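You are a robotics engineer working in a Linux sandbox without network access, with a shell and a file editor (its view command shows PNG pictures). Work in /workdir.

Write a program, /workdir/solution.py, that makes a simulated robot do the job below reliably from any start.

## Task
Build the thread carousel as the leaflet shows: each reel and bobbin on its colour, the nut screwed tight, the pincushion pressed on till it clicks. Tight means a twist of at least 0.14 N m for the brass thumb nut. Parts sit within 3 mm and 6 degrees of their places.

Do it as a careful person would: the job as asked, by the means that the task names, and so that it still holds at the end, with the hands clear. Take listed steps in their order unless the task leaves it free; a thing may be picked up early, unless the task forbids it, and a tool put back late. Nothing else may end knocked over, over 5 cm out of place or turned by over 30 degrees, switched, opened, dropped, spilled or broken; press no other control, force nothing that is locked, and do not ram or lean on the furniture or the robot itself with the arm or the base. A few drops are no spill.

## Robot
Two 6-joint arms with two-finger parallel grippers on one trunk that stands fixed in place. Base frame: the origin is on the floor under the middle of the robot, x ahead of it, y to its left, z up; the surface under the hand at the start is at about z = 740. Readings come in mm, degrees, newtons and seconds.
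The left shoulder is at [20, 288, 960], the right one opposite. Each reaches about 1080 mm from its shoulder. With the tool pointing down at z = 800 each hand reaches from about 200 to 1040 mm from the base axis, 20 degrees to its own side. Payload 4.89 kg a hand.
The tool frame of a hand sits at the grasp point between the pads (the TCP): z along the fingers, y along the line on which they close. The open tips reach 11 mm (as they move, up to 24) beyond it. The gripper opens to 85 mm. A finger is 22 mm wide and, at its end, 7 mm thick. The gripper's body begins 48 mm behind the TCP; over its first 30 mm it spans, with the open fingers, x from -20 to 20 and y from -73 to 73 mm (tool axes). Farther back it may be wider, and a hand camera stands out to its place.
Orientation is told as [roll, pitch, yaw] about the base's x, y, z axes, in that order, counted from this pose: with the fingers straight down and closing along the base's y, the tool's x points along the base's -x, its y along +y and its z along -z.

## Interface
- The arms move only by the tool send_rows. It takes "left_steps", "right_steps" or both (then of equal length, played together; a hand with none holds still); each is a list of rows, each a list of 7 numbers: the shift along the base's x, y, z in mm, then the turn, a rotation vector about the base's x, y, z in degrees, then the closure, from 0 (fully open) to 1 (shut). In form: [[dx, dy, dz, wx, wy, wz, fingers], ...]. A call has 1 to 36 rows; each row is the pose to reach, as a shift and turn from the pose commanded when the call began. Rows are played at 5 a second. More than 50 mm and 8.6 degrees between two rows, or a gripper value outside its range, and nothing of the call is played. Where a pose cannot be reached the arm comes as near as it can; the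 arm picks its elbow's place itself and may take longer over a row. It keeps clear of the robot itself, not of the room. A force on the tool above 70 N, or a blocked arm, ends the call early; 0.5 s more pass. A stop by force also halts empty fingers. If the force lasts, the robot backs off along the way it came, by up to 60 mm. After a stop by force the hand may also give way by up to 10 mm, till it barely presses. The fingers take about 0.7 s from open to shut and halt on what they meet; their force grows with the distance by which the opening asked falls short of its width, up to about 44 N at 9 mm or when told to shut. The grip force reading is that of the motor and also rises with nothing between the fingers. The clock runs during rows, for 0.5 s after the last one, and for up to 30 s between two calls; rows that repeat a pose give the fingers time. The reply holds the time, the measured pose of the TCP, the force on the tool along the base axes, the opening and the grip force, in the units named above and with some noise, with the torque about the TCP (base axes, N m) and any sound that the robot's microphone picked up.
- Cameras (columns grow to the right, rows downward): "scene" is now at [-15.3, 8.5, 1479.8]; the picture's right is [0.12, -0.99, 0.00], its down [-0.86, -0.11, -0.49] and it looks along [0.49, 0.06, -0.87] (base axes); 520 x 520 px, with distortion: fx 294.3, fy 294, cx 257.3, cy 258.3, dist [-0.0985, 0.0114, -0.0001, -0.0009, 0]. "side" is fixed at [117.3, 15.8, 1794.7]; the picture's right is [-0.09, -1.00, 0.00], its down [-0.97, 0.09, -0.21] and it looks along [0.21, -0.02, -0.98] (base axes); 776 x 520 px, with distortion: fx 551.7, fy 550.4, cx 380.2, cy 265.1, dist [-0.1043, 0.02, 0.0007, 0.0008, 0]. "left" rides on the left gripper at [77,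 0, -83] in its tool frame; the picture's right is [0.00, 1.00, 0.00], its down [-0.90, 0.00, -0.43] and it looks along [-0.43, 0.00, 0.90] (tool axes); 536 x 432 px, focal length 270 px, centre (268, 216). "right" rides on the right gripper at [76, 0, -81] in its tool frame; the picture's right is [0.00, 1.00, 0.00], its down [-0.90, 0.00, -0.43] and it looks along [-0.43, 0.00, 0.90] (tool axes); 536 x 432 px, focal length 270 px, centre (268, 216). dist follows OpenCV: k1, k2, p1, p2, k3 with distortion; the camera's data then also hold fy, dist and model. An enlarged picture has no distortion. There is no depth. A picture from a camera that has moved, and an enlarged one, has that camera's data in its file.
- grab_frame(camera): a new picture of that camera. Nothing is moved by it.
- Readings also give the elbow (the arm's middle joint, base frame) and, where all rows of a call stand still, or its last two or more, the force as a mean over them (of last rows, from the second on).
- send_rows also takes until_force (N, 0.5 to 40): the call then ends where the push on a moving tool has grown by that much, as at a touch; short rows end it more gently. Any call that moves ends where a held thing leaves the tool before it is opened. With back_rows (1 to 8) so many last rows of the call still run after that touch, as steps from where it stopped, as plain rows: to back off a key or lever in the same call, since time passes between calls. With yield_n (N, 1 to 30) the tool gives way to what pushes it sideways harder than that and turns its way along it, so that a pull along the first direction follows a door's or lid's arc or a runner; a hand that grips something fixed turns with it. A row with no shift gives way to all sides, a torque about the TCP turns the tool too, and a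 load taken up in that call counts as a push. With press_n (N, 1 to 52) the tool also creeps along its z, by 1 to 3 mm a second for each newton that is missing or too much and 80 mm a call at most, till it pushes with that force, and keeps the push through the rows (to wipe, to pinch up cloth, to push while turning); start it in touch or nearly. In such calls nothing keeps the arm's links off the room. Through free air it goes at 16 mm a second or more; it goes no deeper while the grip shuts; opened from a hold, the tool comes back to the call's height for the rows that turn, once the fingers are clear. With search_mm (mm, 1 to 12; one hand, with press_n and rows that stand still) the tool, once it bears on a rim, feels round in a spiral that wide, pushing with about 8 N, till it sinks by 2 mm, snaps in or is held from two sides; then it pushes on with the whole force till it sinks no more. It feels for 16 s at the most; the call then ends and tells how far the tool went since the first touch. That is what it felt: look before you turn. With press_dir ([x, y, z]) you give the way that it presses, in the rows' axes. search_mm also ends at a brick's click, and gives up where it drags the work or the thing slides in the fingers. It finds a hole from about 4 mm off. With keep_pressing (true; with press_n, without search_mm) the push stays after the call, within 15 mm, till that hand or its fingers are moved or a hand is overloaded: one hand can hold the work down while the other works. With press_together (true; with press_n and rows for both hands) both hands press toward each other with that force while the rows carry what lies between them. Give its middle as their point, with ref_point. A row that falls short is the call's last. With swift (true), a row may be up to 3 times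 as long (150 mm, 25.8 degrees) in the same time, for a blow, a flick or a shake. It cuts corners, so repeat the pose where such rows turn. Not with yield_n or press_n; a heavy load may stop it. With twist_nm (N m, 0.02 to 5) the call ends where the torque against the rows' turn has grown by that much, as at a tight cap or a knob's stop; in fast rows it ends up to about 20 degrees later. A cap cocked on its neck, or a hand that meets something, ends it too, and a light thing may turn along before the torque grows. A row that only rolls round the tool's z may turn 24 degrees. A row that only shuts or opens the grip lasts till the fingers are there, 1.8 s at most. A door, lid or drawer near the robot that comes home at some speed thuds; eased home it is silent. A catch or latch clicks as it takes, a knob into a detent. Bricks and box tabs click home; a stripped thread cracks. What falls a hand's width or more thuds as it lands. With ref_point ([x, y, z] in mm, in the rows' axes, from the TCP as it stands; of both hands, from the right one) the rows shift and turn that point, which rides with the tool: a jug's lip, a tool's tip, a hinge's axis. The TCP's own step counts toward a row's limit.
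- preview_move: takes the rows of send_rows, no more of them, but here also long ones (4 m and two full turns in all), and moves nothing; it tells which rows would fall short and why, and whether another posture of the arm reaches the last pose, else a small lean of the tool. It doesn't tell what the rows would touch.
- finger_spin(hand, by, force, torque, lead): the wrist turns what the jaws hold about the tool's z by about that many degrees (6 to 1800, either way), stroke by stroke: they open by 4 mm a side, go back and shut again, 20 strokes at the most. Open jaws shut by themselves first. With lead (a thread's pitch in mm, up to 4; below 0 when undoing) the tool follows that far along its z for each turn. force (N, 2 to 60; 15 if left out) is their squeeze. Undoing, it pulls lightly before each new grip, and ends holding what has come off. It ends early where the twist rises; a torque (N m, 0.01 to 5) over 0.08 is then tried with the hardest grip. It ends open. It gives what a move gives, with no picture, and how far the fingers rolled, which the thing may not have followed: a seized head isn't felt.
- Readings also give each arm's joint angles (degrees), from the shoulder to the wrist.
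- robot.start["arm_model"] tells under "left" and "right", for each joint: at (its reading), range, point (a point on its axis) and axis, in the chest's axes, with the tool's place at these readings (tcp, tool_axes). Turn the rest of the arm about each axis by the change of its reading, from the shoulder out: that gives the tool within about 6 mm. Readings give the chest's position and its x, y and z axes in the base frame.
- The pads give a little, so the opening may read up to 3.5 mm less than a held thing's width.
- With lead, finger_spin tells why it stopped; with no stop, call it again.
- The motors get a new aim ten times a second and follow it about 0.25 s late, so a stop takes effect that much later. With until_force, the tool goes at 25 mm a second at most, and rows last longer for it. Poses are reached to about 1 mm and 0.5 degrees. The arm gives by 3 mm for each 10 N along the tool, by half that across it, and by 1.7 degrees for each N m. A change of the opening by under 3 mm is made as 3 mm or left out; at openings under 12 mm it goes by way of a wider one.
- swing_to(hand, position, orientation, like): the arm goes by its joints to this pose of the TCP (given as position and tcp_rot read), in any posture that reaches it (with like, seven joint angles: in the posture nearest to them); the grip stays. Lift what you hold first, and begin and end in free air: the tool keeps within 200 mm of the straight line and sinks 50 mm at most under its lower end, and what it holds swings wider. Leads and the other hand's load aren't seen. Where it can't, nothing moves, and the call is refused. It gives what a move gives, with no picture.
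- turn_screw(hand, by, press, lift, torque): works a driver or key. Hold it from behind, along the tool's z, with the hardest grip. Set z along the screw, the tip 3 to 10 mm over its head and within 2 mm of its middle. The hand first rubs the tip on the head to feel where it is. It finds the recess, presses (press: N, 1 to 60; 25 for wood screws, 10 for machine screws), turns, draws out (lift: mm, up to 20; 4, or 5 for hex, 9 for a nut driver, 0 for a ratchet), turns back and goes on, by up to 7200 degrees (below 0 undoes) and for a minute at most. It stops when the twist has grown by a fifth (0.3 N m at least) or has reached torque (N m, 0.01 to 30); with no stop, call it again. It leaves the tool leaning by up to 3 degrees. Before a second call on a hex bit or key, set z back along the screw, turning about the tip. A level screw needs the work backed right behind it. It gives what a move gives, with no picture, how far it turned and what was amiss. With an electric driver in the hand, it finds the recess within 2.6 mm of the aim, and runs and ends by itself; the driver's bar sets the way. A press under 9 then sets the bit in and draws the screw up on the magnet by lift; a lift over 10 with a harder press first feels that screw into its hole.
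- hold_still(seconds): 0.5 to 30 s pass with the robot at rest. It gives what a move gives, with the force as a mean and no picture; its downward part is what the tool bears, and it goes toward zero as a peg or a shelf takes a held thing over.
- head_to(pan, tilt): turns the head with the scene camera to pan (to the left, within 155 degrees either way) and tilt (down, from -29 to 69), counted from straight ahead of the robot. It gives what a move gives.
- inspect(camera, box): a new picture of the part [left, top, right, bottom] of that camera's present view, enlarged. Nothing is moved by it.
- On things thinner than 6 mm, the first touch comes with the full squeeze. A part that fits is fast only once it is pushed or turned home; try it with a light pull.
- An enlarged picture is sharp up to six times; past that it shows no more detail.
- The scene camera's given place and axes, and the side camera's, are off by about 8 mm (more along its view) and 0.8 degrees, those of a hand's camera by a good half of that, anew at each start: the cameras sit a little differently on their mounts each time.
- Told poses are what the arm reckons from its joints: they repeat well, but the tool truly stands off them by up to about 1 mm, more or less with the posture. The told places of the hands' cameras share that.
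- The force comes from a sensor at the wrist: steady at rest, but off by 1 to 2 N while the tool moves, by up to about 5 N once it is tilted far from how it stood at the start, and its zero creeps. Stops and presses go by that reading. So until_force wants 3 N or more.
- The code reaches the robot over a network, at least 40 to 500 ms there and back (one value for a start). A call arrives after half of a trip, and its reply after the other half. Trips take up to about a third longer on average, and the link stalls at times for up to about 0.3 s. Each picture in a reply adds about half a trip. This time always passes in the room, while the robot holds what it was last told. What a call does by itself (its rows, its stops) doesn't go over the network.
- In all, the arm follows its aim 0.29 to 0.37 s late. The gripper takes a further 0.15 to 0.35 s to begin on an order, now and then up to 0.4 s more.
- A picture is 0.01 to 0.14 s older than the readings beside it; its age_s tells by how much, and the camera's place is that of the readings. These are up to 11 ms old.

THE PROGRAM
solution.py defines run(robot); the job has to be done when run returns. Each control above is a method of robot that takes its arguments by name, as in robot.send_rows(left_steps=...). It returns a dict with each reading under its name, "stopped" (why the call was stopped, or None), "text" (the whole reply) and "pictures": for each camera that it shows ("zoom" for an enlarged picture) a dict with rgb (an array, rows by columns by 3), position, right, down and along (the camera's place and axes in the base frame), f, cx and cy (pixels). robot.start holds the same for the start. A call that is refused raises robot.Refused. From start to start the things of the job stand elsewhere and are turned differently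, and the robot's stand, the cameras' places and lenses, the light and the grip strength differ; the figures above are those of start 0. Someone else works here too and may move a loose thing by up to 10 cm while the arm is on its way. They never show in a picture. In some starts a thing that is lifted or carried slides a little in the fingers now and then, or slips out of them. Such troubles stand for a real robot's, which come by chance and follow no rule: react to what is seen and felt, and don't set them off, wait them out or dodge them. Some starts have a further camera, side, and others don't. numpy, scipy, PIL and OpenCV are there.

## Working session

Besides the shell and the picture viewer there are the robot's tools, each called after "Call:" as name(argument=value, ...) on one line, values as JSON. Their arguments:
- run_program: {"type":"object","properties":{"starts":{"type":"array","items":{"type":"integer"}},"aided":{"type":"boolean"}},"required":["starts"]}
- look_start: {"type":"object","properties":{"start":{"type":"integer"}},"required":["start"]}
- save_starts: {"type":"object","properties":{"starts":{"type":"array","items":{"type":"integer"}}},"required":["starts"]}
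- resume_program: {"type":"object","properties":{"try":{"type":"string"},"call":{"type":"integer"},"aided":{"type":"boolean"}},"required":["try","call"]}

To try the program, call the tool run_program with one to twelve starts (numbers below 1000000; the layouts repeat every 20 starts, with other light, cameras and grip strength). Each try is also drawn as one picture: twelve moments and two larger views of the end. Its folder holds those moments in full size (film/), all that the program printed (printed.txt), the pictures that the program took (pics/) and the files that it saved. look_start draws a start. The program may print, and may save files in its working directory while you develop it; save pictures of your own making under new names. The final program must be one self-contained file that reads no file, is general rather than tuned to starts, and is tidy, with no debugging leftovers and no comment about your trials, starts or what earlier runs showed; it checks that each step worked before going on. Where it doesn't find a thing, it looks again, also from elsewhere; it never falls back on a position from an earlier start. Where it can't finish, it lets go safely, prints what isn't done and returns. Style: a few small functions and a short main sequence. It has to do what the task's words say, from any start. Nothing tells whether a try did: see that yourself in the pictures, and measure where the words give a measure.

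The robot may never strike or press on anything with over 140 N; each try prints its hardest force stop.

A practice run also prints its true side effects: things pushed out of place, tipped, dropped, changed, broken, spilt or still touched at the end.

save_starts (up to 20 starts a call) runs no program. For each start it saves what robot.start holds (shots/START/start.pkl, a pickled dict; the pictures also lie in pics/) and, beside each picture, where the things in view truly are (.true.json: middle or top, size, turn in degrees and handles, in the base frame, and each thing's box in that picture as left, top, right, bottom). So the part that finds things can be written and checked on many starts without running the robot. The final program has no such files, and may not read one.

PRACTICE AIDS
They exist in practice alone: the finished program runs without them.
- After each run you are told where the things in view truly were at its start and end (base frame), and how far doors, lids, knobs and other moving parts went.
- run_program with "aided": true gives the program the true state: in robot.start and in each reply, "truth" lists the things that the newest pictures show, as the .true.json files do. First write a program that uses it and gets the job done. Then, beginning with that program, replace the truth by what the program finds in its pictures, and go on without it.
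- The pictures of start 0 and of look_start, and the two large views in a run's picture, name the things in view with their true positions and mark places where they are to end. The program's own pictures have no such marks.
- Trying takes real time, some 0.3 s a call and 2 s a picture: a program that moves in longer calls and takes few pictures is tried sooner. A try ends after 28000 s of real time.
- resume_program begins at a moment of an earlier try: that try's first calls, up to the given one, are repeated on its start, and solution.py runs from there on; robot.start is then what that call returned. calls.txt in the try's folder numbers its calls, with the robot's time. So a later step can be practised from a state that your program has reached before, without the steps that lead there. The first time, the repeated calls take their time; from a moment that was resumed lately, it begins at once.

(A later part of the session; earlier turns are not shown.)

Call:
run_program(starts=[10,5,1,8])

```text
start 10: the program ran to its end; ended at 543 s after 273 calls; force stops 0; side effects: carousel reel purple is still touched; picture: runs/016_start10/film.png
truly, at the start (base frame, mm): carousel foot middle [775.0, 127.0, 826.0], turned -107.0 degrees; white bearing ring middle [594.0, 318.0, 750.0], turned -13.0 degrees; large turntable middle [801.0, 427.0, 763.0], turned -90.0 degrees; long brown spacer middle [813.0, 294.0, 765.0], turned -42.0 degrees; white bearing ring middle [699.0, 297.0, 750.0], turned -90.0 degrees; small turntable middle [633.0, 439.0, 758.0], turned -2.0 degrees; black collar middle [743.0, 304.0, 751.0], turned -104.0 degrees; red cotton reel middle [824.0, -89.0, 764.0], turned -156.0 degrees; red plastic bobbin middle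 [607.0, -208.0, 751.0], turned -17.0 degrees; orange cotton reel middle [772.0, -37.0, 764.0], turned -90.0 degrees; orange plastic bobbin middle [674.0, -289.0, 746.0], turned 157.0 degrees; yellow cotton reel middle [836.0, -169.0, 764.0], turned -90.0 degrees; yellow plastic bobbin middle [667.0, -104.0, 751.0], turned 84.0 degrees; green cotton reel middle [672.0, -149.0, 764.0], turned -176.0 degrees; green plastic bobbin middle [726.0, -83.0, 751.0], turned -19.0 degrees; blue cotton reel middle [916.0, -56.0, 759.0], turned -133.0 degrees
truly, at the end (base frame, mm): carousel foot middle [775.0, 127.0, 826.0], turned -107.0 degrees; white bearing ring middle [594.0, 318.0, 750.0], turned -13.0 degrees; large turntable middle [774.0, 127.0, 786.0], turned -90.0 degrees; long brown spacer middle [813.0, 294.0, 765.0], turned -42.0 degrees; white bearing ring middle [774.0, 127.0, 763.0], turned -90.0 degrees; small turntable middle [633.0, 439.0, 758.0], turned -2.0 degrees; black collar middle [743.0, 304.0, 751.0], turned -104.0 degrees; red cotton reel middle [723.0, 126.0, 795.0], turned -156.0 degrees; red plastic bobbin middle [607.0, -208.0, 751.0], turned -17.0 degrees; orange cotton reel middle [749.0, 82.0, 795.0], turned -111.0 degrees; orange plastic bobbin middle [674.0, -289.0, 746.0], turned 157.0 degrees; yellow cotton reel middle [800.0, 82.0, 795.0], turned -149.0 degrees; yellow plastic bobbin middle [667.0, -104.0, 751.0], turned 84.0 degrees; green cotton reel middle [827.0, 127.0, 795.0], turned -177.0 degrees; green plastic bobbin middle [726.0, -83.0, 751.0], turned -19.0 degrees; blue cotton reel middle [801.0, 172.0, 795.0], turned 177.0 degrees
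the purple reel: a move was refused: row 1 steps farther than a row can; nothing moved
the purple reel: the right hand was held up
the purple reel: the right hand was held up
the purple reel: a move was refused: row 1 steps farther than a row can; nothing moved
the purple reel: a move was refused: row 1 steps farther than a row can; nothing moved
the purple reel: the right hand was held up
the purple reel: a move was refused: row 1 steps farther than a row can; nothing moved
letting go: the right hand was held up
letting go: a move was refused: row 1 steps farther than a row can; nothing moved
letting go: the right hand was held up
letting go: the right hand was held up
letting go: a move was refused: row 1 steps farther than a row can; nothing moved
letting go: the right hand was held up
letting go: the right hand was held up
Not done: the purple reel, the spacer, the ring, the small turntable, the red bobbin, the orange bobbin, the yellow bobbin, the green bobbin, the blue bobbin, the purple bobbin, the collar, the nut, tightening the nut, the pincushion, pressing the pincushion home

start 5: the program ran to its end; ended at 1384 s after 737 calls; force stops 0; side effects: none; picture: runs/016_start5/film.png
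truly, at the start (base frame, mm): carousel foot middle [667.0, 131.0, 826.0], turned -94.0 degrees; white bearing ring middle [551.0, 325.0, 750.0], turned 96.0 degrees; large turntable middle [701.0, 427.0, 763.0], turned -90.0 degrees; long brown spacer middle [775.0, 287.0, 765.0], turned 86.0 degrees; white bearing ring middle [626.0, 303.0, 750.0], turned -116.0 degrees; small turntable middle [556.0, 420.0, 758.0], turned -173.0 degrees; black collar middle [825.0, 365.0, 746.0], turned 41.0 degrees; red cotton reel middle [735.0, -118.0, 764.0], turned 30.0 degrees; red plastic bobbin middle [565.0, -235.0, 751.0], turned -107.0 degrees; orange cotton reel middle [589.0, -41.0, 764.0], turned -100.0 degrees; orange plastic bobbin middle [544.0, -169.0, 751.0], turned 20.0 degrees; yellow cotton reel middle [736.0, -169.0, 764.0], turned -90.0 degrees; yellow plastic bobbin middle [605.0, -90.0, 751.0], turned 171.0 degrees; green cotton reel middle [731.0, -33.0, 764.0], turned -93.0 degrees; green plastic bobbin middle [545.0, -96.0, 751.0], turned 62.0 degrees; blue cotton reel middle [829.0, -170.0, 759.0], turned -71.0 degrees
truly, at the end (base frame, mm): carousel foot middle [669.0, 131.0, 826.0], turned -96.0 degrees; white bearing ring middle [668.0, 131.0, 841.0], turned 94.0 degrees; large turntable middle [669.0, 131.0, 786.0], turned -91.0 degrees; long brown spacer middle [670.0, 131.0, 816.0], turned 87.0 degrees; white bearing ring middle [669.0, 131.0, 763.0], turned -116.0 degrees; small turntable middle [668.0, 131.0, 859.0], turned -174.0 degrees; black collar middle [669.0, 131.0, 878.0], turned 39.0 degrees; red cotton reel middle [618.0, 131.0, 795.0], turned 29.0 degrees; red plastic bobbin middle [664.0, 170.0, 860.0], turned -101.0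 degrees; orange cotton reel middle [642.0, 86.0, 795.0], turned -132.0 degrees; orange plastic bobbin middle [633.0, 147.0, 860.0], turned 55.0 degrees; yellow cotton reel middle [695.0, 85.0, 795.0], turned -44.0 degrees; yellow plastic bobbin middle [637.0, 108.0, 860.0], turned -129.0 degrees; green cotton reel middle [721.0, 129.0, 795.0], turned -35.0 degrees; green plastic bobbin middle [672.0, 91.0, 860.0], turned 100.0 degrees; blue cotton reel middle [696.0, 175.0, 795.0], turned -27.0 degrees
the yellow reel: it is no longer where it was
the red bobbin: its peg is no longer where it was
the red bobbin: its peg is no longer where it was
the red bobbin: its peg is no longer where it was
the red bobbin: its peg is no longer where it was
pressing the pincushion home: the left hand was held up
pressing the pincushion home: it does not click
pressing the pincushion home: it does not click
pressing the pincushion home: it does not click
pressing the pincushion home: it does not click
pressing the pincushion home: it does not click
pressing the pincushion home: it does not click
Not done: pressing the pincushion home

start 1: the program ran to its end; ended at 720 s after 406 calls; force stops 0; side effects: none; picture: runs/016_start1/film.png
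truly, at the start (base frame, mm): carousel foot middle [402.0, 58.0, 826.0], turned -93.0 degrees; white bearing ring middle [324.0, 241.0, 750.0], turned -177.0 degrees; large turntable middle [470.0, 382.0, 763.0], turned -90.0 degrees; long brown spacer middle [529.0, 222.0, 765.0], turned 52.0 degrees; white bearing ring middle [365.0, 300.0, 750.0], turned -111.0 degrees; small turntable middle [324.0, 411.0, 758.0], turned -174.0 degrees; black collar middle [439.0, 252.0, 751.0], turned -90.0 degrees; red cotton reel middle [564.0, -104.0, 759.0], turned 114.0 degrees; red plastic bobbin middle [297.0, -224.0, 751.0], turned 174.0 degrees; orange cotton reel middle [422.0, -87.0, 764.0], turned -90.0 degrees; orange plastic bobbin middle [334.0, -134.0, 751.0], turned -75.0 degrees; yellow cotton reel middle [495.0, -212.0, 764.0], turned 50.0 degrees; yellow plastic bobbin middle [292.0, -262.0, 751.0], turned -4.0 degrees; green cotton reel middle [422.0, -153.0, 764.0], turned -90.0 degrees; green plastic bobbin middle [245.0, -75.0, 751.0], turned 61.0 degrees; blue cotton reel middle [486.0, -153.0, 764.0], turned -90.0 degrees
truly, at the end (base frame, mm): carousel foot middle [402.0, 58.0, 826.0], turned -93.0 degrees; white bearing ring middle [401.0, 57.0, 763.0], turned -176.0 degrees; large turntable middle [402.0, 57.0, 786.0], turned -92.0 degrees; long brown spacer middle [401.0, 58.0, 816.0], turned 51.0 degrees; white bearing ring middle [402.0, 57.0, 841.0], turned -110.0 degrees; small turntable middle [324.0, 411.0, 758.0], turned -174.0 degrees; black collar middle [439.0, 252.0, 751.0], turned -90.0 degrees; red cotton reel middle [351.0, 59.0, 795.0], turned 115.0 degrees; red plastic bobbin middle [297.0, -224.0, 751.0], turned 174.0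 degrees; orange cotton reel middle [375.0, 13.0, 795.0], turned -160.0 degrees; orange plastic bobbin middle [334.0, -134.0, 751.0], turned -75.0 degrees; yellow cotton reel middle [426.0, 12.0, 795.0], turned 90.0 degrees; yellow plastic bobbin middle [292.0, -262.0, 751.0], turned -4.0 degrees; green cotton reel middle [454.0, 56.0, 795.0], turned -30.0 degrees; green plastic bobbin middle [245.0, -75.0, 751.0], turned 61.0 degrees; blue cotton reel middle [429.0, 102.0, 795.0], turned -30.0 degrees
the small turntable: the fingers did not close on it
the small turntable: the fingers did not close on it
the small turntable: the fingers did not close on it
the small turntable: the fingers did not close on it
the small turntable: the fingers did not close on it
the small turntable: the fingers did not close on it
the small turntable: the fingers did not close on it
Not done: the small turntable, the red bobbin, the orange bobbin, the yellow bobbin, the green bobbin, the blue bobbin, the purple bobbin, the collar, the nut, tightening the nut, the pincushion, pressing the pincushion home

start 8: the program ran to its end; ended at 1154 s after 638 calls; force stops 0; side effects: none; picture: runs/016_start8/film.png
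truly, at the start (base frame, mm): carousel foot middle [446.0, -11.0, 826.0], turned -85.0 degrees; white bearing ring middle [353.0, 192.0, 750.0], turned -99.0 degrees; large turntable middle [501.0, 277.0, 763.0], turned -90.0 degrees; long brown spacer middle [511.0, 123.0, 765.0], turned 19.0 degrees; white bearing ring middle [422.0, 167.0, 750.0], turned 99.0 degrees; small turntable middle [345.0, 277.0, 758.0], turned -90.0 degrees; black collar middle [610.0, 182.0, 746.0], turned -157.0 degrees; red cotton reel middle [531.0, -266.0, 764.0], turned 168.0 degrees; red plastic bobbin middle [374.0, -213.0, 751.0], turned -29.0 degrees; orange cotton reel middle [382.0, -352.0, 764.0], turned 168.0 degrees; orange plastic bobbin middle [333.0, -428.0, 746.0], turned -49.0 degrees; yellow cotton reel middle [536.0, -319.0, 764.0], turned -90.0 degrees; yellow plastic bobbin middle [383.0, -441.0, 746.0], turned 4.0 degrees; green cotton reel middle [460.0, -210.0, 764.0], turned 17.0 degrees; green plastic bobbin middle [448.0, -445.0, 746.0], turned -165.0 degrees; blue cotton reel middle [624.0, -265.0, 759.0], turned 38.0 degrees
truly, at the end (base frame, mm): carousel foot middle [449.0, -10.0, 826.0], turned -86.0 degrees; white bearing ring middle [449.0, -10.0, 841.0], turned -98.0 degrees; large turntable middle [449.0, -10.0, 786.0], turned -89.0 degrees; long brown spacer middle [448.0, -10.0, 816.0], turned 13.0 degrees; white bearing ring middle [449.0, -10.0, 763.0], turned 95.0 degrees; small turntable middle [449.0, -10.0, 859.0], turned -89.0 degrees; black collar middle [449.0, -10.0, 878.0], turned -158.0 degrees; red cotton reel middle [398.0, -11.0, 795.0], turned 157.0 degrees; red plastic bobbin middle [410.0, -11.0, 860.0], turned -28.0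 degrees; orange cotton reel middle [424.0, -55.0, 795.0], turned 138.0 degrees; orange plastic bobbin middle [430.0, -45.0, 860.0], turned -49.0 degrees; yellow cotton reel middle [476.0, -55.0, 795.0], turned -50.0 degrees; yellow plastic bobbin middle [468.0, -43.0, 860.0], turned 34.0 degrees; green cotton reel middle [501.0, -9.0, 795.0], turned 76.0 degrees; green plastic bobbin middle [489.0, -10.0, 860.0], turned -106.0 degrees; blue cotton reel middle [474.0, 35.0, 795.0], turned 47.0 degrees
pressing the pincushion home: the right hand was held up
pressing the pincushion home: it does not click
pressing the pincushion home: it does not click
pressing the pincushion home: it does not click
pressing the pincushion home: it does not click
pressing the pincushion home: it does not click
pressing the pincushion home: it does not click
Not done: pressing the pincushion home
```

```bash
cd /workdir; tail -c 6000 runs/016_start8/log.txt | cut -c1-230 | head -10;  grep -n "STEP pressing" runs/016_start8/log.txt; awk '/STEP tightening/,0' runs/016_start8/log.txt | cut -c1-230 | head -130
```

```text
5, array([0.34, 0.82, 0.  ]))]
1061.6    fit [447.93 -10.6  929.05] [0.44 0.62 0.05] 0.79
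1065.2   move right [447.93 -10.6  968.05] 90.0 0 err [-0.03  0.3  -0.15] [-0.2 -0.2  0.1] F [-0.3  0.3 -0.2] w 0.0 
1067.2   move right [447.93 -10.6  954.05] 90.0 0 err [0.07 0.2  8.35] [-0.2 -0.2  0.1] F [-0.6  0.5  1. ] w 0.0 STOP
1070.0    press 22 [0.27 0.3  0.25] [-4.5 -2.6 23.3] 
1072.7    press 30 [0.37 0.4  0.15] [-5.2 -3.3 30. ] 
1075.5    press 40 [0.47 0.5  0.15] [-6.9 -4.5 39.5] 
1075.5 TROUBLE pressing the pincushion home it does not click
1076.6   move right [448.15 -10.3  980.18] 90.1 -0.22 err [ -0.05  -0.   -16.88] [0.3  0.12 0.  ] F [-0.2  0.6 -0.5] w 0.0 
1076.6    choose 63 0.0 41.32 197.94 Pose(at=array([447.77,  63.54, 980.  ]), yaw=np.float64(90.0), tilt=0)
1099:1024.4 STEP pressing the pincushion home
 766.1 STEP tightening the nut
 766.1    choose 31 0.58 44.25 226.01 Pose(at=array([446.42, -10.51, 980.  ]), yaw=np.float64(30.0), tilt=0)
 769.1   move right [446.42 -10.51 952.55] 30.0 0 err [-0.12  0.21  0.25] [-0.2  0.1  0. ] F [-0.4  1.2 -0.6] w 38.4 
 769.1    pic 498
 769.1    spot 15 [(0.43, array([ 0.01, -0.21,  0.  ])), (0.19, array([-4.55, -1.64,  0.  ]))]
 769.1    fit [446.82 -10.64 906.48] [ 0.4  -0.13 -0.52] 0.51
 771.1   move right [446.82 -10.64 933.03] 30.0 0 err [-0.12  0.84  0.37] [-0.2  0.1  0. ] F [-0.3  0.7 -0.5] w 38.4 
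 773.3   move right [446.82 -10.64 919.03] 30.0 0 err [-0.02 -0.46  0.17] [-0.2  0.1  0. ] F [ 0.3  1.3 -0.3] w 38.4 
 841.9 TEXT 501 finger_spin ['fingers rolled: 1050.0', 'strokes: 7']
 841.9    choose 31 1.89 44.25 225.21 Pose(at=array([447.22, -10.77, 980.  ]), yaw=np.float64(30.0), tilt=0)
 848.6   move right [447.22 -10.77 948.39] 30.0 0 err [-0.22  0.07 -0.39] [0.4 0.2 0. ] F [-0.4  1.  -0.6] w 38.0 
 848.6    pic 504
 848.6    spot 15 [(0.44, array([-0.31, -0.04,  0.  ])), (0.29, array([4. , 2.4, 0. ]))]
 848.6    fit [447.32 -10.67 902.32] [ 0.1   0.09 -0.51] 0.53
 850.5   move right [447.32 -10.67 928.88] 30.0 0 err [-0.02  0.37  0.02] [ 0.4  0.2 -0.1] F [ 0.3  1.6 -0.2] w 38.0 
 852.7   move right [447.32 -10.67 914.88] 30.0 0 err [ 0.38 -0.23 -0.38] [-0.1  0.1  0. ] F [ 0.5  0.2 -0.5] w 38.0 
 920.4 TEXT 507 finger_spin ['fingers rolled: 1050.0', 'strokes: 7']
 920.4    choose 31 1.89 44.25 224.6 Pose(at=array([447.83, -10.71, 980.  ]), yaw=np.float64(30.0), tilt=0)
 927.2   move right [447.83 -10.71 944.55] 30.0 0 err [ 0.07  0.11 -0.45] [-0.1 -0.1  0. ] F [ 0.3  0.8 -1.5] w 37.6 
 927.2    pic 510
 927.2    spot 15 [(0.51, array([-0.41, -0.35,  0.  ])), (0.19, array([3.43, 1.9 , 0.  ]))]
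 927.2    fit [447.54 -10.99 899.  ] [-0.29 -0.28 -0.  ] 0.56
 929.1   move right [447.54 -10.99 925.55] 30.0 0 err [0.46 0.39 0.35] [-0.1 -0.2  0. ] F [-0.1  1.1 -1. ] w 37.6 
 931.3   move right [447.54 -10.99 911.55] 30.0 0 err [0.66 0.59 0.05] [-0.1 -0.1  0. ] F [ 0.6  0.8 -0.4] w 37.6 
 945.5 TEXT 513 finger_spin ['fingers rolled: 38.0', 'strokes: 2', 'stopped: the twist at the wrist rose to the torque asked for']
 945.5    choose 31 0.3 44.25 224.67 Pose(at=array([447.76, -11.31, 980.  ]), yaw=np.float64(30.0), tilt=0)
 948.2   move right [447.76 -11.31 944.55] 30.0 0 err [-0.16  0.31  0.25] [-0.2 -0.2  0.1] F [ 0.1  1.2 -0.9] w 38.4 
 948.2    pic 515
 948.2    spot 15 [(0.51, array([-0.06,  0.26,  0.  ])), (0.18, array([3.64, 2.48, 0.  ]))]
 948.2    fit [447.95 -10.71 898.53] [ 0.19  0.6  -0.47] 0.54
 950.2   move right [447.95 -10.71 925.09] 30.0 0 err [-0.35 -0.19  0.11] [-0.2 -0.2  0.1] F [ 0.   0.2 -0.1] w 38.4 
 952.4   move right [447.95 -10.71 911.09] 30.0 0 err [-0.05 -0.09 -0.59] [0.1 0.2 0.1] F [ 0.2  0.5 -0.1] w 38.4 
 958.2    twist 0.14 [447.9 -10.9 910.5] [-1.8 -0.8  6.9]
 960.1    twist 0.15 [448.1 -10.8 910.4] [-1.5  0.   4.4]
 962.1    twist 0.15 [448.3 -10.8 910.2] [-1.3  0.1  4.5]
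 964.0    twist 0.14 [448.3 -11.1 909.8] [-1.1 -0.2  6.7]
 966.0    twist 0.18 [448.4 -11.1 909.6] [ 2.3 -1.6  5.9]
 967.9    twist 0.08 [448.6 -11.2 908.8] [-1.4 -1.   5.9]
 969.8    twist 0.09 [448.5 -11.3 908.3] [-0.1  0.6  5.1]
 971.8    twist 0.09 [448.2 -11.  908.1] [ 1.6 -0.7  6.6]
 974.9   move right [448.26 -11.03 980.03] -1.81 -0.04 err [-0.36  0.23 -3.53] [-0.1   0.24 -0.49] F [-0.3  0.8 -1. ] w 38.4 
 974.9 SAVE 529
 974.9 STEP the pincushion
 974.9    choose 30 0.03 30.39 208.98 Pose(at=array([447.95, -10.71, 963.81]), yaw=np.float64(0.0), tilt=np.float64(0.0))
 974.9    choose 31 0.03 29.37 191.86 Pose(at=array([451.2 , -10.71, 966.25]), yaw=np.float64(0.0), tilt=np.float64(19.999999999999996))
 974.9    choose 30 0.03 29.06 208.15 Pose(at=array([444.7 , -10.71, 966.25]), yaw=np.float64(0.0), tilt=np.float64(-19.999999999999996))
 974.9    choose 93 0.03 99.0 774.68 Pose(at=array([ 446.  , -318.71,  775.93]), yaw=np.float64(0.0), tilt=0)
 974.9   FETCH right True
 974.9    choose 64 0.03 99.0 774.96 Pose(at=array([ 520.77, -318.99,  980.  ]), yaw=np.float64(0.0), tilt=0)
 979.2   move right [ 520.77 -318.99  980.  ] 0.0 0 err [ 0.03 -0.01  0.4 ] [-0.2  0.   0. ] F [ 0.4  0.9 -0.7] w 53.2 
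 979.2    pic 531
 979.2    spot 22.5 [(0.85, array([ 0.04, -0.16,  0.  ]))]
 979.2    fit [ 446.36 -319.28  772.13] [ 0.36 -0.57  0.01] 0.44
 979.2    choose 30 0.0 30.39 208.98 Pose(at=array([447.95, -10.71, 963.81]), yaw=np.float64(0.0), tilt=np.float64(0.0))
 979.2    choose 31 0.0 29.37 191.86 Pose(at=array([451.2 , -10.71, 966.25]), yaw=np.float64(0.0), tilt=np.float64(19.999999999999996))
 979.2    choose 30 0.0 29.06 208.15 Pose(at=array([444.7 , -10.71, 966.25]), yaw=np.float64(0.0), tilt=np.float64(-19.999999999999996))
 979.2    choose 155 7.61 99.0 263.21 Pose(at=array([ 446.36, -319.28,  775.94]), yaw=np.float64(-60.0), tilt=0)
 984.4   move right [ 446.36 -319.28  815.94] -60.0 0 err [-0.46  0.08  0.36] [ 0.2 -0.2  0.2] F [-0.2  0.6 -0.6] w 53.2 
 984.4    pic 533
 984.4    spot 22.5 [(0.8, array([-0.01,  0.65,  0.  ])), (0.48, array([-3.11,  4.01,  0.  ]))]
 984.4    fit [ 446.47 -319.22  771.47] [ 0.11  0.06 -0.67] 0.67
 986.4   move right [ 446.47 -319.22  796.27] -60.0 0 err [-0.17 -0.18 -0.27] [ 0.2 -0.2  0.2] F [ 0.   0.8 -0.2] w 53.2 
 989.1   move right [ 446.47 -319.22  775.27] -60.0 0 err [-0.27 -0.08  0.33] [ 0.2 -0.2  0.2] F [-0.2  1.1 -0.3] w 53.2 
 992.0   move right [ 446.41 -319.25  787.43] -59.93 -0.01 err [-0.21 -0.05 -0.03] [-0.2   0.11  0.13] F [ 0.5  0.9 -1.1] w 44.4 
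 993.9   move right [ 446.37 -319.26  980.01] -59.9 0.01 err [ 0.73 -0.04 -0.11] [ 0.1  -0.11  0.1 ] F [ 0.   0.7 -1.5] w 44.4 
 993.9    pic 539
 993.9    hold pincushion 0.51 [ 0.73 -0.13  3.73] moved [ 0.7  -0.25 -0.6 ] [ 1.95 -0.3   0.04] [-1.6   1.56] 0.67
 993.9    choose 30 0.0 30.14 135.65 Pose(at=array([448.29, -11.52, 963.7 ]), yaw=np.float64(-60.0), tilt=np.float64(2.0512680180032743))
 993.9    choose 30 0.0 30.14 135.65 Pose(at=array([448.29, -11.52, 963.7 ]), yaw=np.float64(-60.0), tilt=np.float64(2.0512680180032743))
 997.6   move right [418.91 -64.64 963.7 ] -60.0 2.05 err [ 0.49  0.14 -0.1 ] [ 0.1  -0.05  0.1 ] F [-0.4  0.7  0. ] w 44.0 
 997.6    pic 541
 997.6    tip [(0.7, array([-0.32, -0.34,  0.  ])), (0.22, array([-7.09, -0.19,  0.  ]))]
 999.5   move right [508.98 -12.64 963.7 ] -60.0 2.05 err [-0.18 -0.36  0.  ] [ 0.1  -0.05  0.1 ] F [ 0.1  0.6 -0.6] w 44.0 
 999.5    pic 543
 999.5    tip [(0.74, array([-0.27, -0.18,  0.  ])), (0.26, array([1.71, 2.03, 0.  ]))]
 999.5    tip fit [447.65 -11.07 912.74] [-0.3  -0.36 -0.26] 0.97
1001.0   move right [447.99 -11.87 963.44] -60.0 2.05 err [-0.09 -0.63 -0.14] [ 0.1  -0.05  0.1 ] F [ 0.1  1.1 -0.7] w 44.0 
1002.1   move right [447.99 -11.87 955.44] -60.0 2.05 err [0.01 0.17 0.06] [ 0.1  -0.05  0.1 ] F [ 0.6  0.9 -0.5] w 44.0 
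1002.1    pic 546
1002.1    hold pincushion 0.45 [0.17 0.11 5.38] moved [-0.56  0.24  1.65] [0.54 1.09 0.02] [0.12 0.76] 0.62
1003.7   move right [448.   -11.34 949.1 ] -60.0 2.6 err [ 0.2  -0.36  0.3 ] [0.  0.2 0.1] F [-0.2  0.2 -0.7] w 44.0 
1006.2   move right [448.   -11.34 939.1 ] -60.0 2.6 err [ 0.1  -0.16  2.9 ] [-0.1  0.1  0.1] F [-0.2  0.4 -1.4] w 44.0 STOP
1006.2 MISSED
1007.3   move right [448.1 -11.5 948. ] -59.9 2.7 err [ 0.1 -0.1  0. ] [-0.1  0.1  0. ] F [-0.1  1.  -1.3] w 44.0 
1008.5   move right [447.3  -10.13 957.1 ] -60.0 2.6 err [-0.1  -0.37 -0.  ] [-0.1  0.2  0.1] F [ 0.4  0.8 -0.7] w 44.0 
1008.5    pic 551
1008.5    hold pincushion 0.56 [0.26 0.15 5.39] moved [0.09 0.04 0.01] [1.66 0.03 0.1 ] [-0.11  1.62] 0.63
1010.0   move right [447.4  -10.36 949.09] -60.0 4.26 err [-0.3  -0.04  0.31] [ 0.1  -0.26  0.2 ] F [ 0.1  0.7 -0.3] w 44.0 
1012.2   move right [447.4  -10.36 939.09] -60.0 4.26 err [-0.5  -0.34  4.51] [ 0.   -0.26  0.2 ] F [-0.3  0.8  0.2] w 44.0 STOP
1012.2 MISSED
1013.3   move right [446.9 -10.7 949.6] -59.8 4.0 err [ 0.   0.3 -0.2] [0. 0. 0.] F [-0.2  0.7 -1. ] w 44.0 
1014.5   move right [448.8  -12.78 957.09] -60.0 4.26 err [ 0.7  -0.12  0.31] [-0.1   0.14 -0.2 ] F [-0.1  0.6 -1.2] w 44.0 
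1014.5    pic 556
1014.5    hold pincushion 0.57 [0.37 0.16 5.12] moved [ 0.11  0.02 -0.27] [-0.08 -0.13 -0.01] [0.62 0.1 ] 0.63
1016.1   move right [448.78 -12.89 948.82] -60.0 4.18 err [-0.28  0.39  0.48] [ 0.    0.22 -0.2 ] F [-0.1  0.3 -0.5] w 44.0 
1018.8   move right [448.78 -12.89 938.82] -60.0 4.18 err [ 0.02  0.19 -0.02] [ 0.    0.22 -0.2 ] F [ 0.2  0.2 -0.6] w 44.0 
1020.5   move right [448.78 -12.89 929.08] -60.0 4.18 err [-0.08 -0.11  6.12] [-0.1   0.22 -0.2 ] F [-1.3  1.4  0.5] w 44.0 STOP
1020.5    seated 0 1.12
1023.2   move right [448.7  -13.02 957.2 ] -60.2 4.4 err [ 0.6   0.22 -0.2 ] [-0.1  0.   0. ] F [-0.2  0.7 -0.9] w 53.6 
1024.4   move right [448.82 -12.98 983.52] -60.2 4.4 err [ 0.58  0.08 -0.42] [-0.1  0.   0. ] F [-0.2  1.  -0.6] w 53.6 
1024.4    pic 563
1024.4    spot 22.5 [(0.63, array([ 0.92, -0.92,  0.  ]))]
1024.4    fit [448.18 -11.2  930.85] [ 0.53 -0.13  1.85] 0.8
1024.4 SAVE 563
1024.4 STEP pressing the pincushion home
1024.4    choose 31 1.17 30.58 224.67 Pose(at=array([447.65, -11.07, 980.  ]), yaw=np.float64(30.0), tilt=0)
1028.3   move right [447.65 -11.07 987.  ] 30.0 0 err [0.25 0.07 0.2 ] [ 0.1 -0.1 -0.1] F [ 0.1  0.6 -0.5] w 53.6 
1028.3    pic 565
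1028.3    spot 22.5 [(0.69, array([0.78, 0.5 , 0.  ])), (0.26, array([-3.14, -4.02,  0.  ]))]
1028.3    fit [448.09 -10.87 929.01] [0.44 0.2  0.01] 0.54
1031.8   move right [448.09 -10.87 968.01] 30.0 0 err [-0.19  0.57 -0.01] [ 0.1 -0.1 -0.1] F [ 0.5  1.1 -0.5] w 0.0 
1033.5   move right [448.09 -10.87 954.01] 30.0 0 err [0.21 0.67 9.79] [ 0.1 -0.1 -0.1] F [0.2 1.  0.2] w 0.0 STOP
1036.2 TEXT 569 send_rows ['heard: snap']
1036.2    press 22 [0.21 0.77 0.39] [-3.6  0.  21.9] heard: snap
1037.4   move right [448.3  -10.18 980.13] 29.9 -0.16 err [ -0.1   -0.92 -10.93] [ 0.1   0.06 -0.  ] F [ 0.1  1.  -0.5] w 0.0 
1037.4 TROUBLE pressing the pincushion home the right hand was held up
1038.5   move right [448.2  -11.1  980.08] 29.9 -0.1 err [0.2  0.   0.52] [0.1 0.  0. ] F [ 0.4  0.5 -0.6] w 0.0 
1038.5    choose 63 0.0 41.28 159.51 Pose(at=array([512.54,  26.07, 980.  ]), yaw=np.float64(30.0), tilt=0)
1040.0   move right [512.54  26.07 980.  ] 30.0 0 err [-0.34  0.83 -0.2 ] [-0.4  0.2  0.4] F [-0.8  1.3 -0.6] w 0.0 
1040.0    pic 573
1040.0    carousel [array([447.6 , -11.32, 853.5 ]), array([447.11,   9.  , 853.5 ])]
1040.0    choose 31 2.7 30.58 199.19 Pose(at=array([447.6 , -11.32, 980.  ]), yaw=np.float64(90.0), tilt=0)
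1042.9   move right [447.6  -11.32 987.  ] 90.0 0 err [-0.1   0.22  0.2 ] [-0.1 -0.2  0.2] F [ 1.1  1.7 -0.3] w 53.6 
1042.9    pic 575
1042.9    spot 22.5 [(0.68, array([-0.13,  0.85,  0.  ]))]
1042.9    fit [447.49 -10.54 929.04] [-0.11  0.79  0.04] 0.73
1046.6   move right [447.49 -10.54 968.04] 90.0 0 err [ 0.01  0.54 -0.24] [-0.1 -0.1  0.1] F [0.4 0.9 0. ] w 0.0 
1048.7   move right [447.49 -10.54 954.04] 90.0 0 err [0.31 0.44 8.36] [-0.1 -0.1  0.1] F [0.2 0.7 0.2] w 0.0 STOP
1051.4    press 22 [0.51 0.44 0.26] [-3.6 -2.1 22.6] 
1054.1    press 30 [0.51 0.54 0.16] [-2.9 -3.1 31.5] 
```

View /workdir/runs/016_start8/film.png

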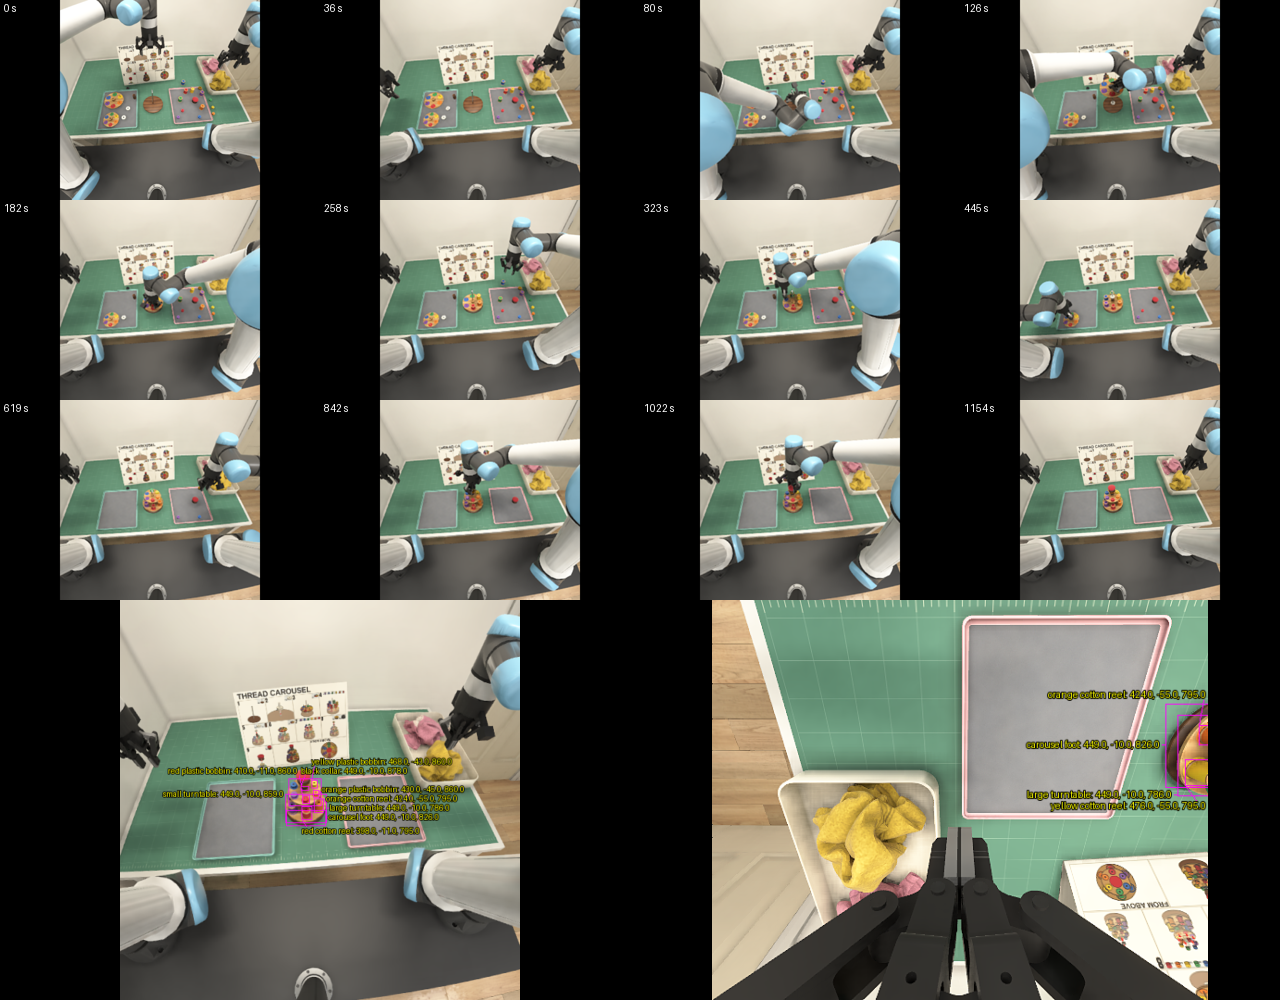

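```bash
cd /workdir && ls -la --time-style=full-iso runs/016_start*/log.txt runs/016_start*/film.png runs/016_start*/v/000[0-9].png | cut -c30-; ls runs/016_start8 | grep -v state_; head -3 runs/016_start8/calls.txt | cut -c1-300; awk '/STEP tightening/,/STEP the pinc/' runs/016_start5/log.txt | grep -E "TEXT|twist|fit" | cut -c1-200; grep -E "^ *[0-9.]+ at " runs/015_start0/log.txt | head -20; grep -n "finger_spin" runs/01[34]*/calls.txt | cut -c1-250
```

```text
734 1970-01-01 00:00:00.000000000 +0000 runs/016_start1/film.png
819 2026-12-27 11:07:29.501408966 +0000 runs/016_start1/log.txt
033 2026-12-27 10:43:05.900119312 +0000 runs/016_start1/v/0006.png
021 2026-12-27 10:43:14.624118920 +0000 runs/016_start1/v/0008.png
950 1970-01-01 00:00:00.000000000 +0000 runs/016_start10/film.png
130 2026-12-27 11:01:52.745011253 +0000 runs/016_start10/log.txt
744 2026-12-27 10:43:10.100119123 +0000 runs/016_start10/v/0006.png
020 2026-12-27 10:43:17.988118769 +0000 runs/016_start10/v/0008.png
112 1970-01-01 00:00:00.000000000 +0000 runs/016_start5/film.png
336 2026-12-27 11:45:17.559951727 +0000 runs/016_start5/log.txt
206 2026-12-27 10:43:03.540119418 +0000 runs/016_start5/v/0006.png
944 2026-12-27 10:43:12.068119035 +0000 runs/016_start5/v/0008.png
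379 1970-01-01 00:00:00.000000000 +0000 runs/016_start8/film.png
946 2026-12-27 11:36:18.271975946 +0000 runs/016_start8/log.txt
267 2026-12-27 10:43:04.248119386 +0000 runs/016_start8/v/0006.png
203 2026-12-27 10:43:11.968119039 +0000 runs/016_start8/v/0008.png
calls.txt
film
film.png
log.txt
pics
printed.txt
solution.py
v
1 1.3 s send_rows
2 4.4 s send_rows
3 5.5 s send_rows
1008.9    fit [667.13 130.42 906.71] [ 0.04 -0.36 -0.29] 0.49
1081.3 TEXT 612 finger_spin ['fingers rolled: 1060.0', 'strokes: 7']
1088.2    fit [667.23 130.67 902.58] [ 0.06  0.61 -0.45] 0.55
1161.4 TEXT 618 finger_spin ['fingers rolled: 1050.0', 'strokes: 7']
1168.2    fit [667.52 131.16 899.28] [0.2  0.25 0.28] 0.57
1187.0 TEXT 624 finger_spin ['fingers rolled: 28.0', 'strokes: 2', 'stopped: the twist at the wrist rose to the torque asked for']
1189.5    fit [668.06 131.28 898.92] [ 0.24 -0.38 -0.26] 0.57
1200.0    twist 0.15 [668.3 131.4 911.9] [-1.3 -0.3  7.2]
1202.0    twist 0.18 [668.5 131.3 911.9] [-1.2  0.3  6.8]
1203.9    twist 0.21 [668.5 131.  911.7] [-1.5  0.1  6.8]
 989.0 at [0.  0.  1.5] [-0.1 -0.3  0. ] [ 1.  -0.3  0. ] [ 0.05  0.11 -0.02] 38.1
 990.6 at [0.  0.  1.6] [-0.1 -0.3  0. ] [0.6 0.3 0.3] [ 0.04  0.05 -0.02] 29.6
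 992.3 at [0.  0.1 1.6] [-0.1 -0.3  0. ] [-0.9 -1.7  9.1] [-0.02  0.11 -0.02] 29.6
 995.1 at [0.1 0.1 1.5] [-0.1 -0.3 -3.6] [-0.1 -1.6 11.5] [-0.11  0.26  0.23] 29.6
 997.2 at [0.2 0.1 1.5] [-0.2 -0.2 -7.4] [-1.2 -1.9 10.8] [-0.1   0.09  0.22] 29.6
 999.3 at [0.3 0.1 1.2] [ -0.2  -0.4 -11.6] [-1.4 -1.1 11. ] [-0.18  0.06  0.22] 29.6
1001.4 at [0.4 0.  0.7] [  0.1   0.  -15.5] [-1.5 -1.   8.3] [-0.14  0.    0.23] 29.2
1003.8 at [ 0.6 -0.2  0.2] [  0.1  -0.2 -19.3] [-0.7 -1.7 11.4] [-0.14  0.16  0.27] 29.2
1005.9 at [ 0.8 -0.3 -0.3] [  0.1  -0.1 -23.7] [ 0.9 -1.6 10.2] [-0.04  0.01  0.18] 29.6
1007.9 at [ 0.9 -0.4 -1.2] [  0.    0.1 -27.7] [-0.9 -2.  10.1] [-0.07  0.09  0.15] 29.6
1010.0 at [ 0.8 -0.4 -1.6] [  0.3   0.  -32. ] [-1.8 -2.5 10.8] [-0.01  0.09  0.11] 29.2
1012.1 at [ 0.9 -0.2 -2.4] [  0.2  -0.1 -35.5] [-1.1 -1.8 11.6] [-0.13  0.17  0.14] 29.2
1014.5 at [ 1.  -0.2 -2.9] [  0.2   0.1 -39.7] [-1.2 -3.2 11.4] [0.03 0.18 0.16] 29.6
1016.5 at [ 0.9 -0.6 -3.7] [  0.2   0.1 -43.7] [-1.6 -2.   9.4] [-0.06  0.08  0.13] 29.2
1018.6 at [ 0.8 -0.4 -4.2] [  0.2   0.1 -47.7] [-0.7 -2.3  8.8] [0.01 0.2  0.21] 29.2
1020.7 at [ 0.7 -0.3 -4.8] [  0.3   0.1 -51.4] [-1.2 -2.3  8.9] [-0.04  0.14  0.27] 29.2
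1022.8 at [ 1.  -0.1 -5.2] [  0.1   0.  -55.4] [-1.3 -2.4 11. ] [-0.04  0.14  0.22] 29.2
1024.4 at [ 1.  -0.1 -5.2] [  0.1   0.  -55.5] [-1.4 -1.9 11.3] [-0.1   0.12  0.18] 29.2
1026.3 at [ 1.  -0.2 -5.2] [  0.1   0.  -55.4] [ 0.6  0.1 -0.3] [-0.01  0.06 -0.02] 38.1
1061.7 at [ 0.16 -0.25 12.09] [ -0.1   3.1 -60.3] [-0.1 -0.1 -0.8] [ 0.04 -0.03 -0.02] 44.0
runs/013_start0/calls.txt:493:493 870.5 s finger_spin
runs/013_start0/calls.txt:495:495 925.4 s finger_spin
runs/013_start0/calls.txt:497:497 989.7 s finger_spin
runs/014_start0/calls.txt:493:493 883.5 s finger_spin
runs/014_start0/calls.txt:494:494 949.5 s finger_spin
runs/014_start0/calls.txt:495:495 986.6 s finger_spin
```

```bash
cd /workdir && awk '/STEP the purple reel/,0' runs/016_start10/log.txt | cut -c1-260 | head -60
```

```text
 410.7 STEP the purple reel
 414.9   move left [ 430.    526.34 1060.  ] 0 0 err [-0.3   0.16  0.2 ] [ 0.1  0.1 -0.2] F [ 0.6 -0.7 -0.3] w 38.3 
 417.9   move right [ 737.74 -145.55  998.54] 0 13.5 err [-0.34  0.25 -0.44] [-0.1 -0.1  0.2] F [ 0.2 -1.1  0.3] w 85.1 
 417.9    pic 219
 421.6   move right [ 740.27 -274.15  990.  ] 75 -12.5 err [0.23 0.15 0.1 ] [ 0.1 -0.1 -0.1] F [-0.1 -0.4  0.2] w 85.1 
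 421.6    pic 221
 425.3   move right [ 787.92 -145.55  986.88] 0 0 err [-0.52  0.05 -0.18] [-0.2  0.  -0.1] F [-0.4 -0.7 -0.3] w 85.1 
 425.3    pic 223
 429.1   move right [746.26 -21.56 990.  ] -75 -12.5 err [-0.66 -0.04  0.  ] [-0.1  0.   0.1] F [ 0.  -1.1  0. ] w 85.1 
 429.1    pic 225
 429.1    part reel purple [ 772.06 -169.4   783.85] -55 0.32 0.0 [  2.83   4.   112.45]
 429.1    part bobbin purple [ 730.73 -295.59  752.85] -68 0.37 0.0 [  2.63   4.   142.36]
 429.1    part bobbin green [726.36 -83.44 757.44] 120 0.42 0.0 [  2.6    4.   163.55]
 429.1    part bobbin orange [ 674.13 -289.66  752.67] 26 0.66 0.0 [  2.59   4.   236.55]
 429.1    part bobbin yellow [ 667.43 -104.34  757.38] 44 0.72 0.0 [  2.41   4.   244.25]
 429.1    part pincushion None [ 803.35 -235.98  771.69] 2 0.6 0.0 [  2.07   3.   100.31]
 429.1    part bobbin blue [ 617.85 -295.05  752.43] -144 0.46 0.0 [  1.98   3.   161.44]
 429.1    part bobbin red [ 607.14 -208.21  757.25] 0 0.65 0.0 [  1.96   3.   212.48]
 429.1    part nut None [608.44 -60.31 759.13] 39 0.6 0.0 [  1.94   3.   160.78]
 429.1    choose 3 2.82 1.54 213.44 Pose(at=array([744.75, 173.47, 822.9 ]), yaw=np.float64(160.0), tilt=np.float64(19.999999999999996))
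 429.1    choose 5 1.14 6.22 215.85 Pose(at=array([744.75, 170.84, 822.9 ]), yaw=np.float64(20.0), tilt=np.float64(-19.999999999999996))
 429.1    choose 62 4.06 31.28 772.87 Pose(at=array([ 773.38, -173.02,  792.74]), yaw=np.float64(-70.0), tilt=20)
 429.1   FETCH right True
 429.1    choose 62 0.06 99.0 808.03 Pose(at=array([ 801.09, -239.5 ,  980.  ]), yaw=np.float64(-70.0), tilt=0)
 434.5   move right [ 801.09 -239.5   980.  ] -70.0 0 err [0.51 0.2  0.1 ] [0.2 0.  0. ] F [ 0.1 -0.1  0.2] w 38.0 
 434.5    pic 227
 434.5    spot 15 [(0.77, array([0.68, 0.27, 0.  ])), (0.24, array([ 5.63, -5.73,  0.  ]))]
 434.5    fit [ 772.75 -169.13  783.84] [ 0.69  0.27 -0.01] 0.98
 434.5    choose 3 2.76 1.54 213.44 Pose(at=array([744.75, 173.47, 822.9 ]), yaw=np.float64(160.0), tilt=np.float64(19.999999999999996))
 434.5    choose 5 1.08 6.22 215.85 Pose(at=array([744.75, 170.84, 822.9 ]), yaw=np.float64(20.0), tilt=np.float64(-19.999999999999996))
 434.5    choose 62 4.0 31.3 772.6 Pose(at=array([ 774.07, -172.75,  792.73]), yaw=np.float64(-70.0), tilt=20)
 437.9   move right [ 774.07 -172.75  831.73] -70.0 20 err [ 0.03 -0.35  0.47] [-0.1  0.   0.1] F [ 0.1 -0.7  0.4] w 38.0 
 437.9    pic 229
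 437.9    spot 15 [(0.82, array([-0.62, -0.07,  0.  ])), (0.23, array([-4.04,  2.39,  0.  ]))]
 437.9    fit [ 772.1  -169.23  783.98] [-0.65 -0.1   0.14] 0.97
 440.4   move right [ 773.42 -172.85  812.87] -70.0 20 err [-0.02 -0.15  0.13] [-0.1  0.   0. ] F [ 0.6 -0.7  0.3] w 38.0 
 443.4   move right [ 773.42 -172.85  792.87] -70.0 20 err [ 0.18 -0.45 -0.37] [-0.1  0.   0. ] F [ 0.1 -1.3  0.1] w 38.0 
 446.6   move right [ 773.49 -173.03  804.78] -69.98 20.0 err [-0.19  0.43  0.12] [-0.1   0.   -0.02] F [ 0.4 -1.  -0.2] w 29.5 
 448.7   move right [ 773.45 -172.95  996.  ] -69.98 20.0 err [-0.15  0.05 -0.3 ] [-0.1   0.   -0.02] F [ 0.1 -0.8  0. ] w 29.5 
 448.7    pic 235
 448.7    hold reel 0.79 [0.94 0.11 9.97] moved [-0.24  0.07  0.25] [0.14 0.46 0.05] [0.38 0.3 ] 0.97
 448.7    choose 3 2.76 1.81 214.29 Pose(at=array([744.27, 173.51, 823.03]), yaw=np.float64(160.0), tilt=np.float64(20.154554351202247))
 448.7    choose 3 2.76 1.81 214.29 Pose(at=array([744.27, 173.51, 823.03]), yaw=np.float64(160.0), tilt=np.float64(20.154554351202247))
 452.6 TEXT 236 send_rows ['right hand out of reach, approached as far as the arm can: row 12 (row 12: joint 3 at its end (1 is at the shoulder); short by 12.0 mm and 7.0 degrees)']
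 452.6 TROUBLE the purple reel a move was refused: row 1 steps farther than a row can; nothing moved
 452.6    choose 9 0.0 41.82 58.79 Pose(at=array([ 910.94, -170.47,  787.03]), yaw=np.float64(160.0), tilt=np.float64(20.154554351202247))
 455.2 TEXT 237 send_rows ['right hand out of reach, approached as far as the arm can: row 2 (row 2: joint 3 at its end (1 is at the shoulder); short by 20.0 mm and 0.0 degrees)']
 455.2   move right [ 910.94 -170.47  996.12] 160.0 20.15 err [-131.44   69.07   -1.22] [   0.3    -0.55 -148.5 ] F [ 0.  -0.4 -0.4] w 29.5 
 455.2 TROUBLE the purple reel the right hand was held up
 455.2    choose 9 1.34 41.94 775.63 Pose(at=array([ 914.42, -176.1 ,  787.03]), yaw=np.float64(-100.0), tilt=np.float64(20.154554351202247))
 456.6 TEXT 238 send_rows ['right hand out of reach, approached as far as the arm can: row 1 (row 1: joint 3 at its end (1 is at the shoulder); short by 6.0 mm and 4.0 degrees)']
 456.6   move right [ 914.42 -176.1   996.12] -100.0 20.15 err [-131.52   71.6    -0.22] [  0.3   -0.85 107.9 ] F [-0.1 -0.5  0.1] w 29.5 
 456.6 TROUBLE the purple reel the right hand was held up
 456.6    choose 9 4.22 55.35 783.68 Pose(at=array([ 911.82, -174.7 ,  787.03]), yaw=np.float64(-140.0), tilt=np.float64(20.154554351202247))
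 462.7   move right [ 911.82 -174.7   996.12] -140.0 20.15 err [-0.32  0.4  -1.22] [-0.4   0.05 -0.1 ] F [0.  0.  0.2] w 29.5 
 472.8   move right [ 911.82 -174.7   799.03] -140.0 20.15 err [ 0.38  0.6  -0.93] [ 0.1  -0.25  0.  ] F [-0.4  0.   0.4] w 29.5 
 475.8   move right [ 911.82 -174.7   782.03] -140.0 20.15 err [0.38 0.7  5.97] [ 0.1  -0.15  0.  ] F [ 0.4 -0.1  0.3] w 29.5 STOP
 479.0   move right [ 912.2 -174.   809. ] -140.0 20.0 err [-0.2 -0.1  0.1] [0.1 0.  0. ] F [ 0.5 -0.2 -0.5] w 38.3 
 481.2   move right [ 912.16 -174.02  996.  ] -140.0 20.0 err [-0.36 -0.38  0.  ] [ 0.1 -0.1  0. ] F [-0.1  0.5  0.3] w 38.3 
 481.2    choose 62 0.0 62.24 169.43 Pose(at=array([851.85, 120.67, 980.  ]), yaw=np.float64(0.0), tilt=0)
```

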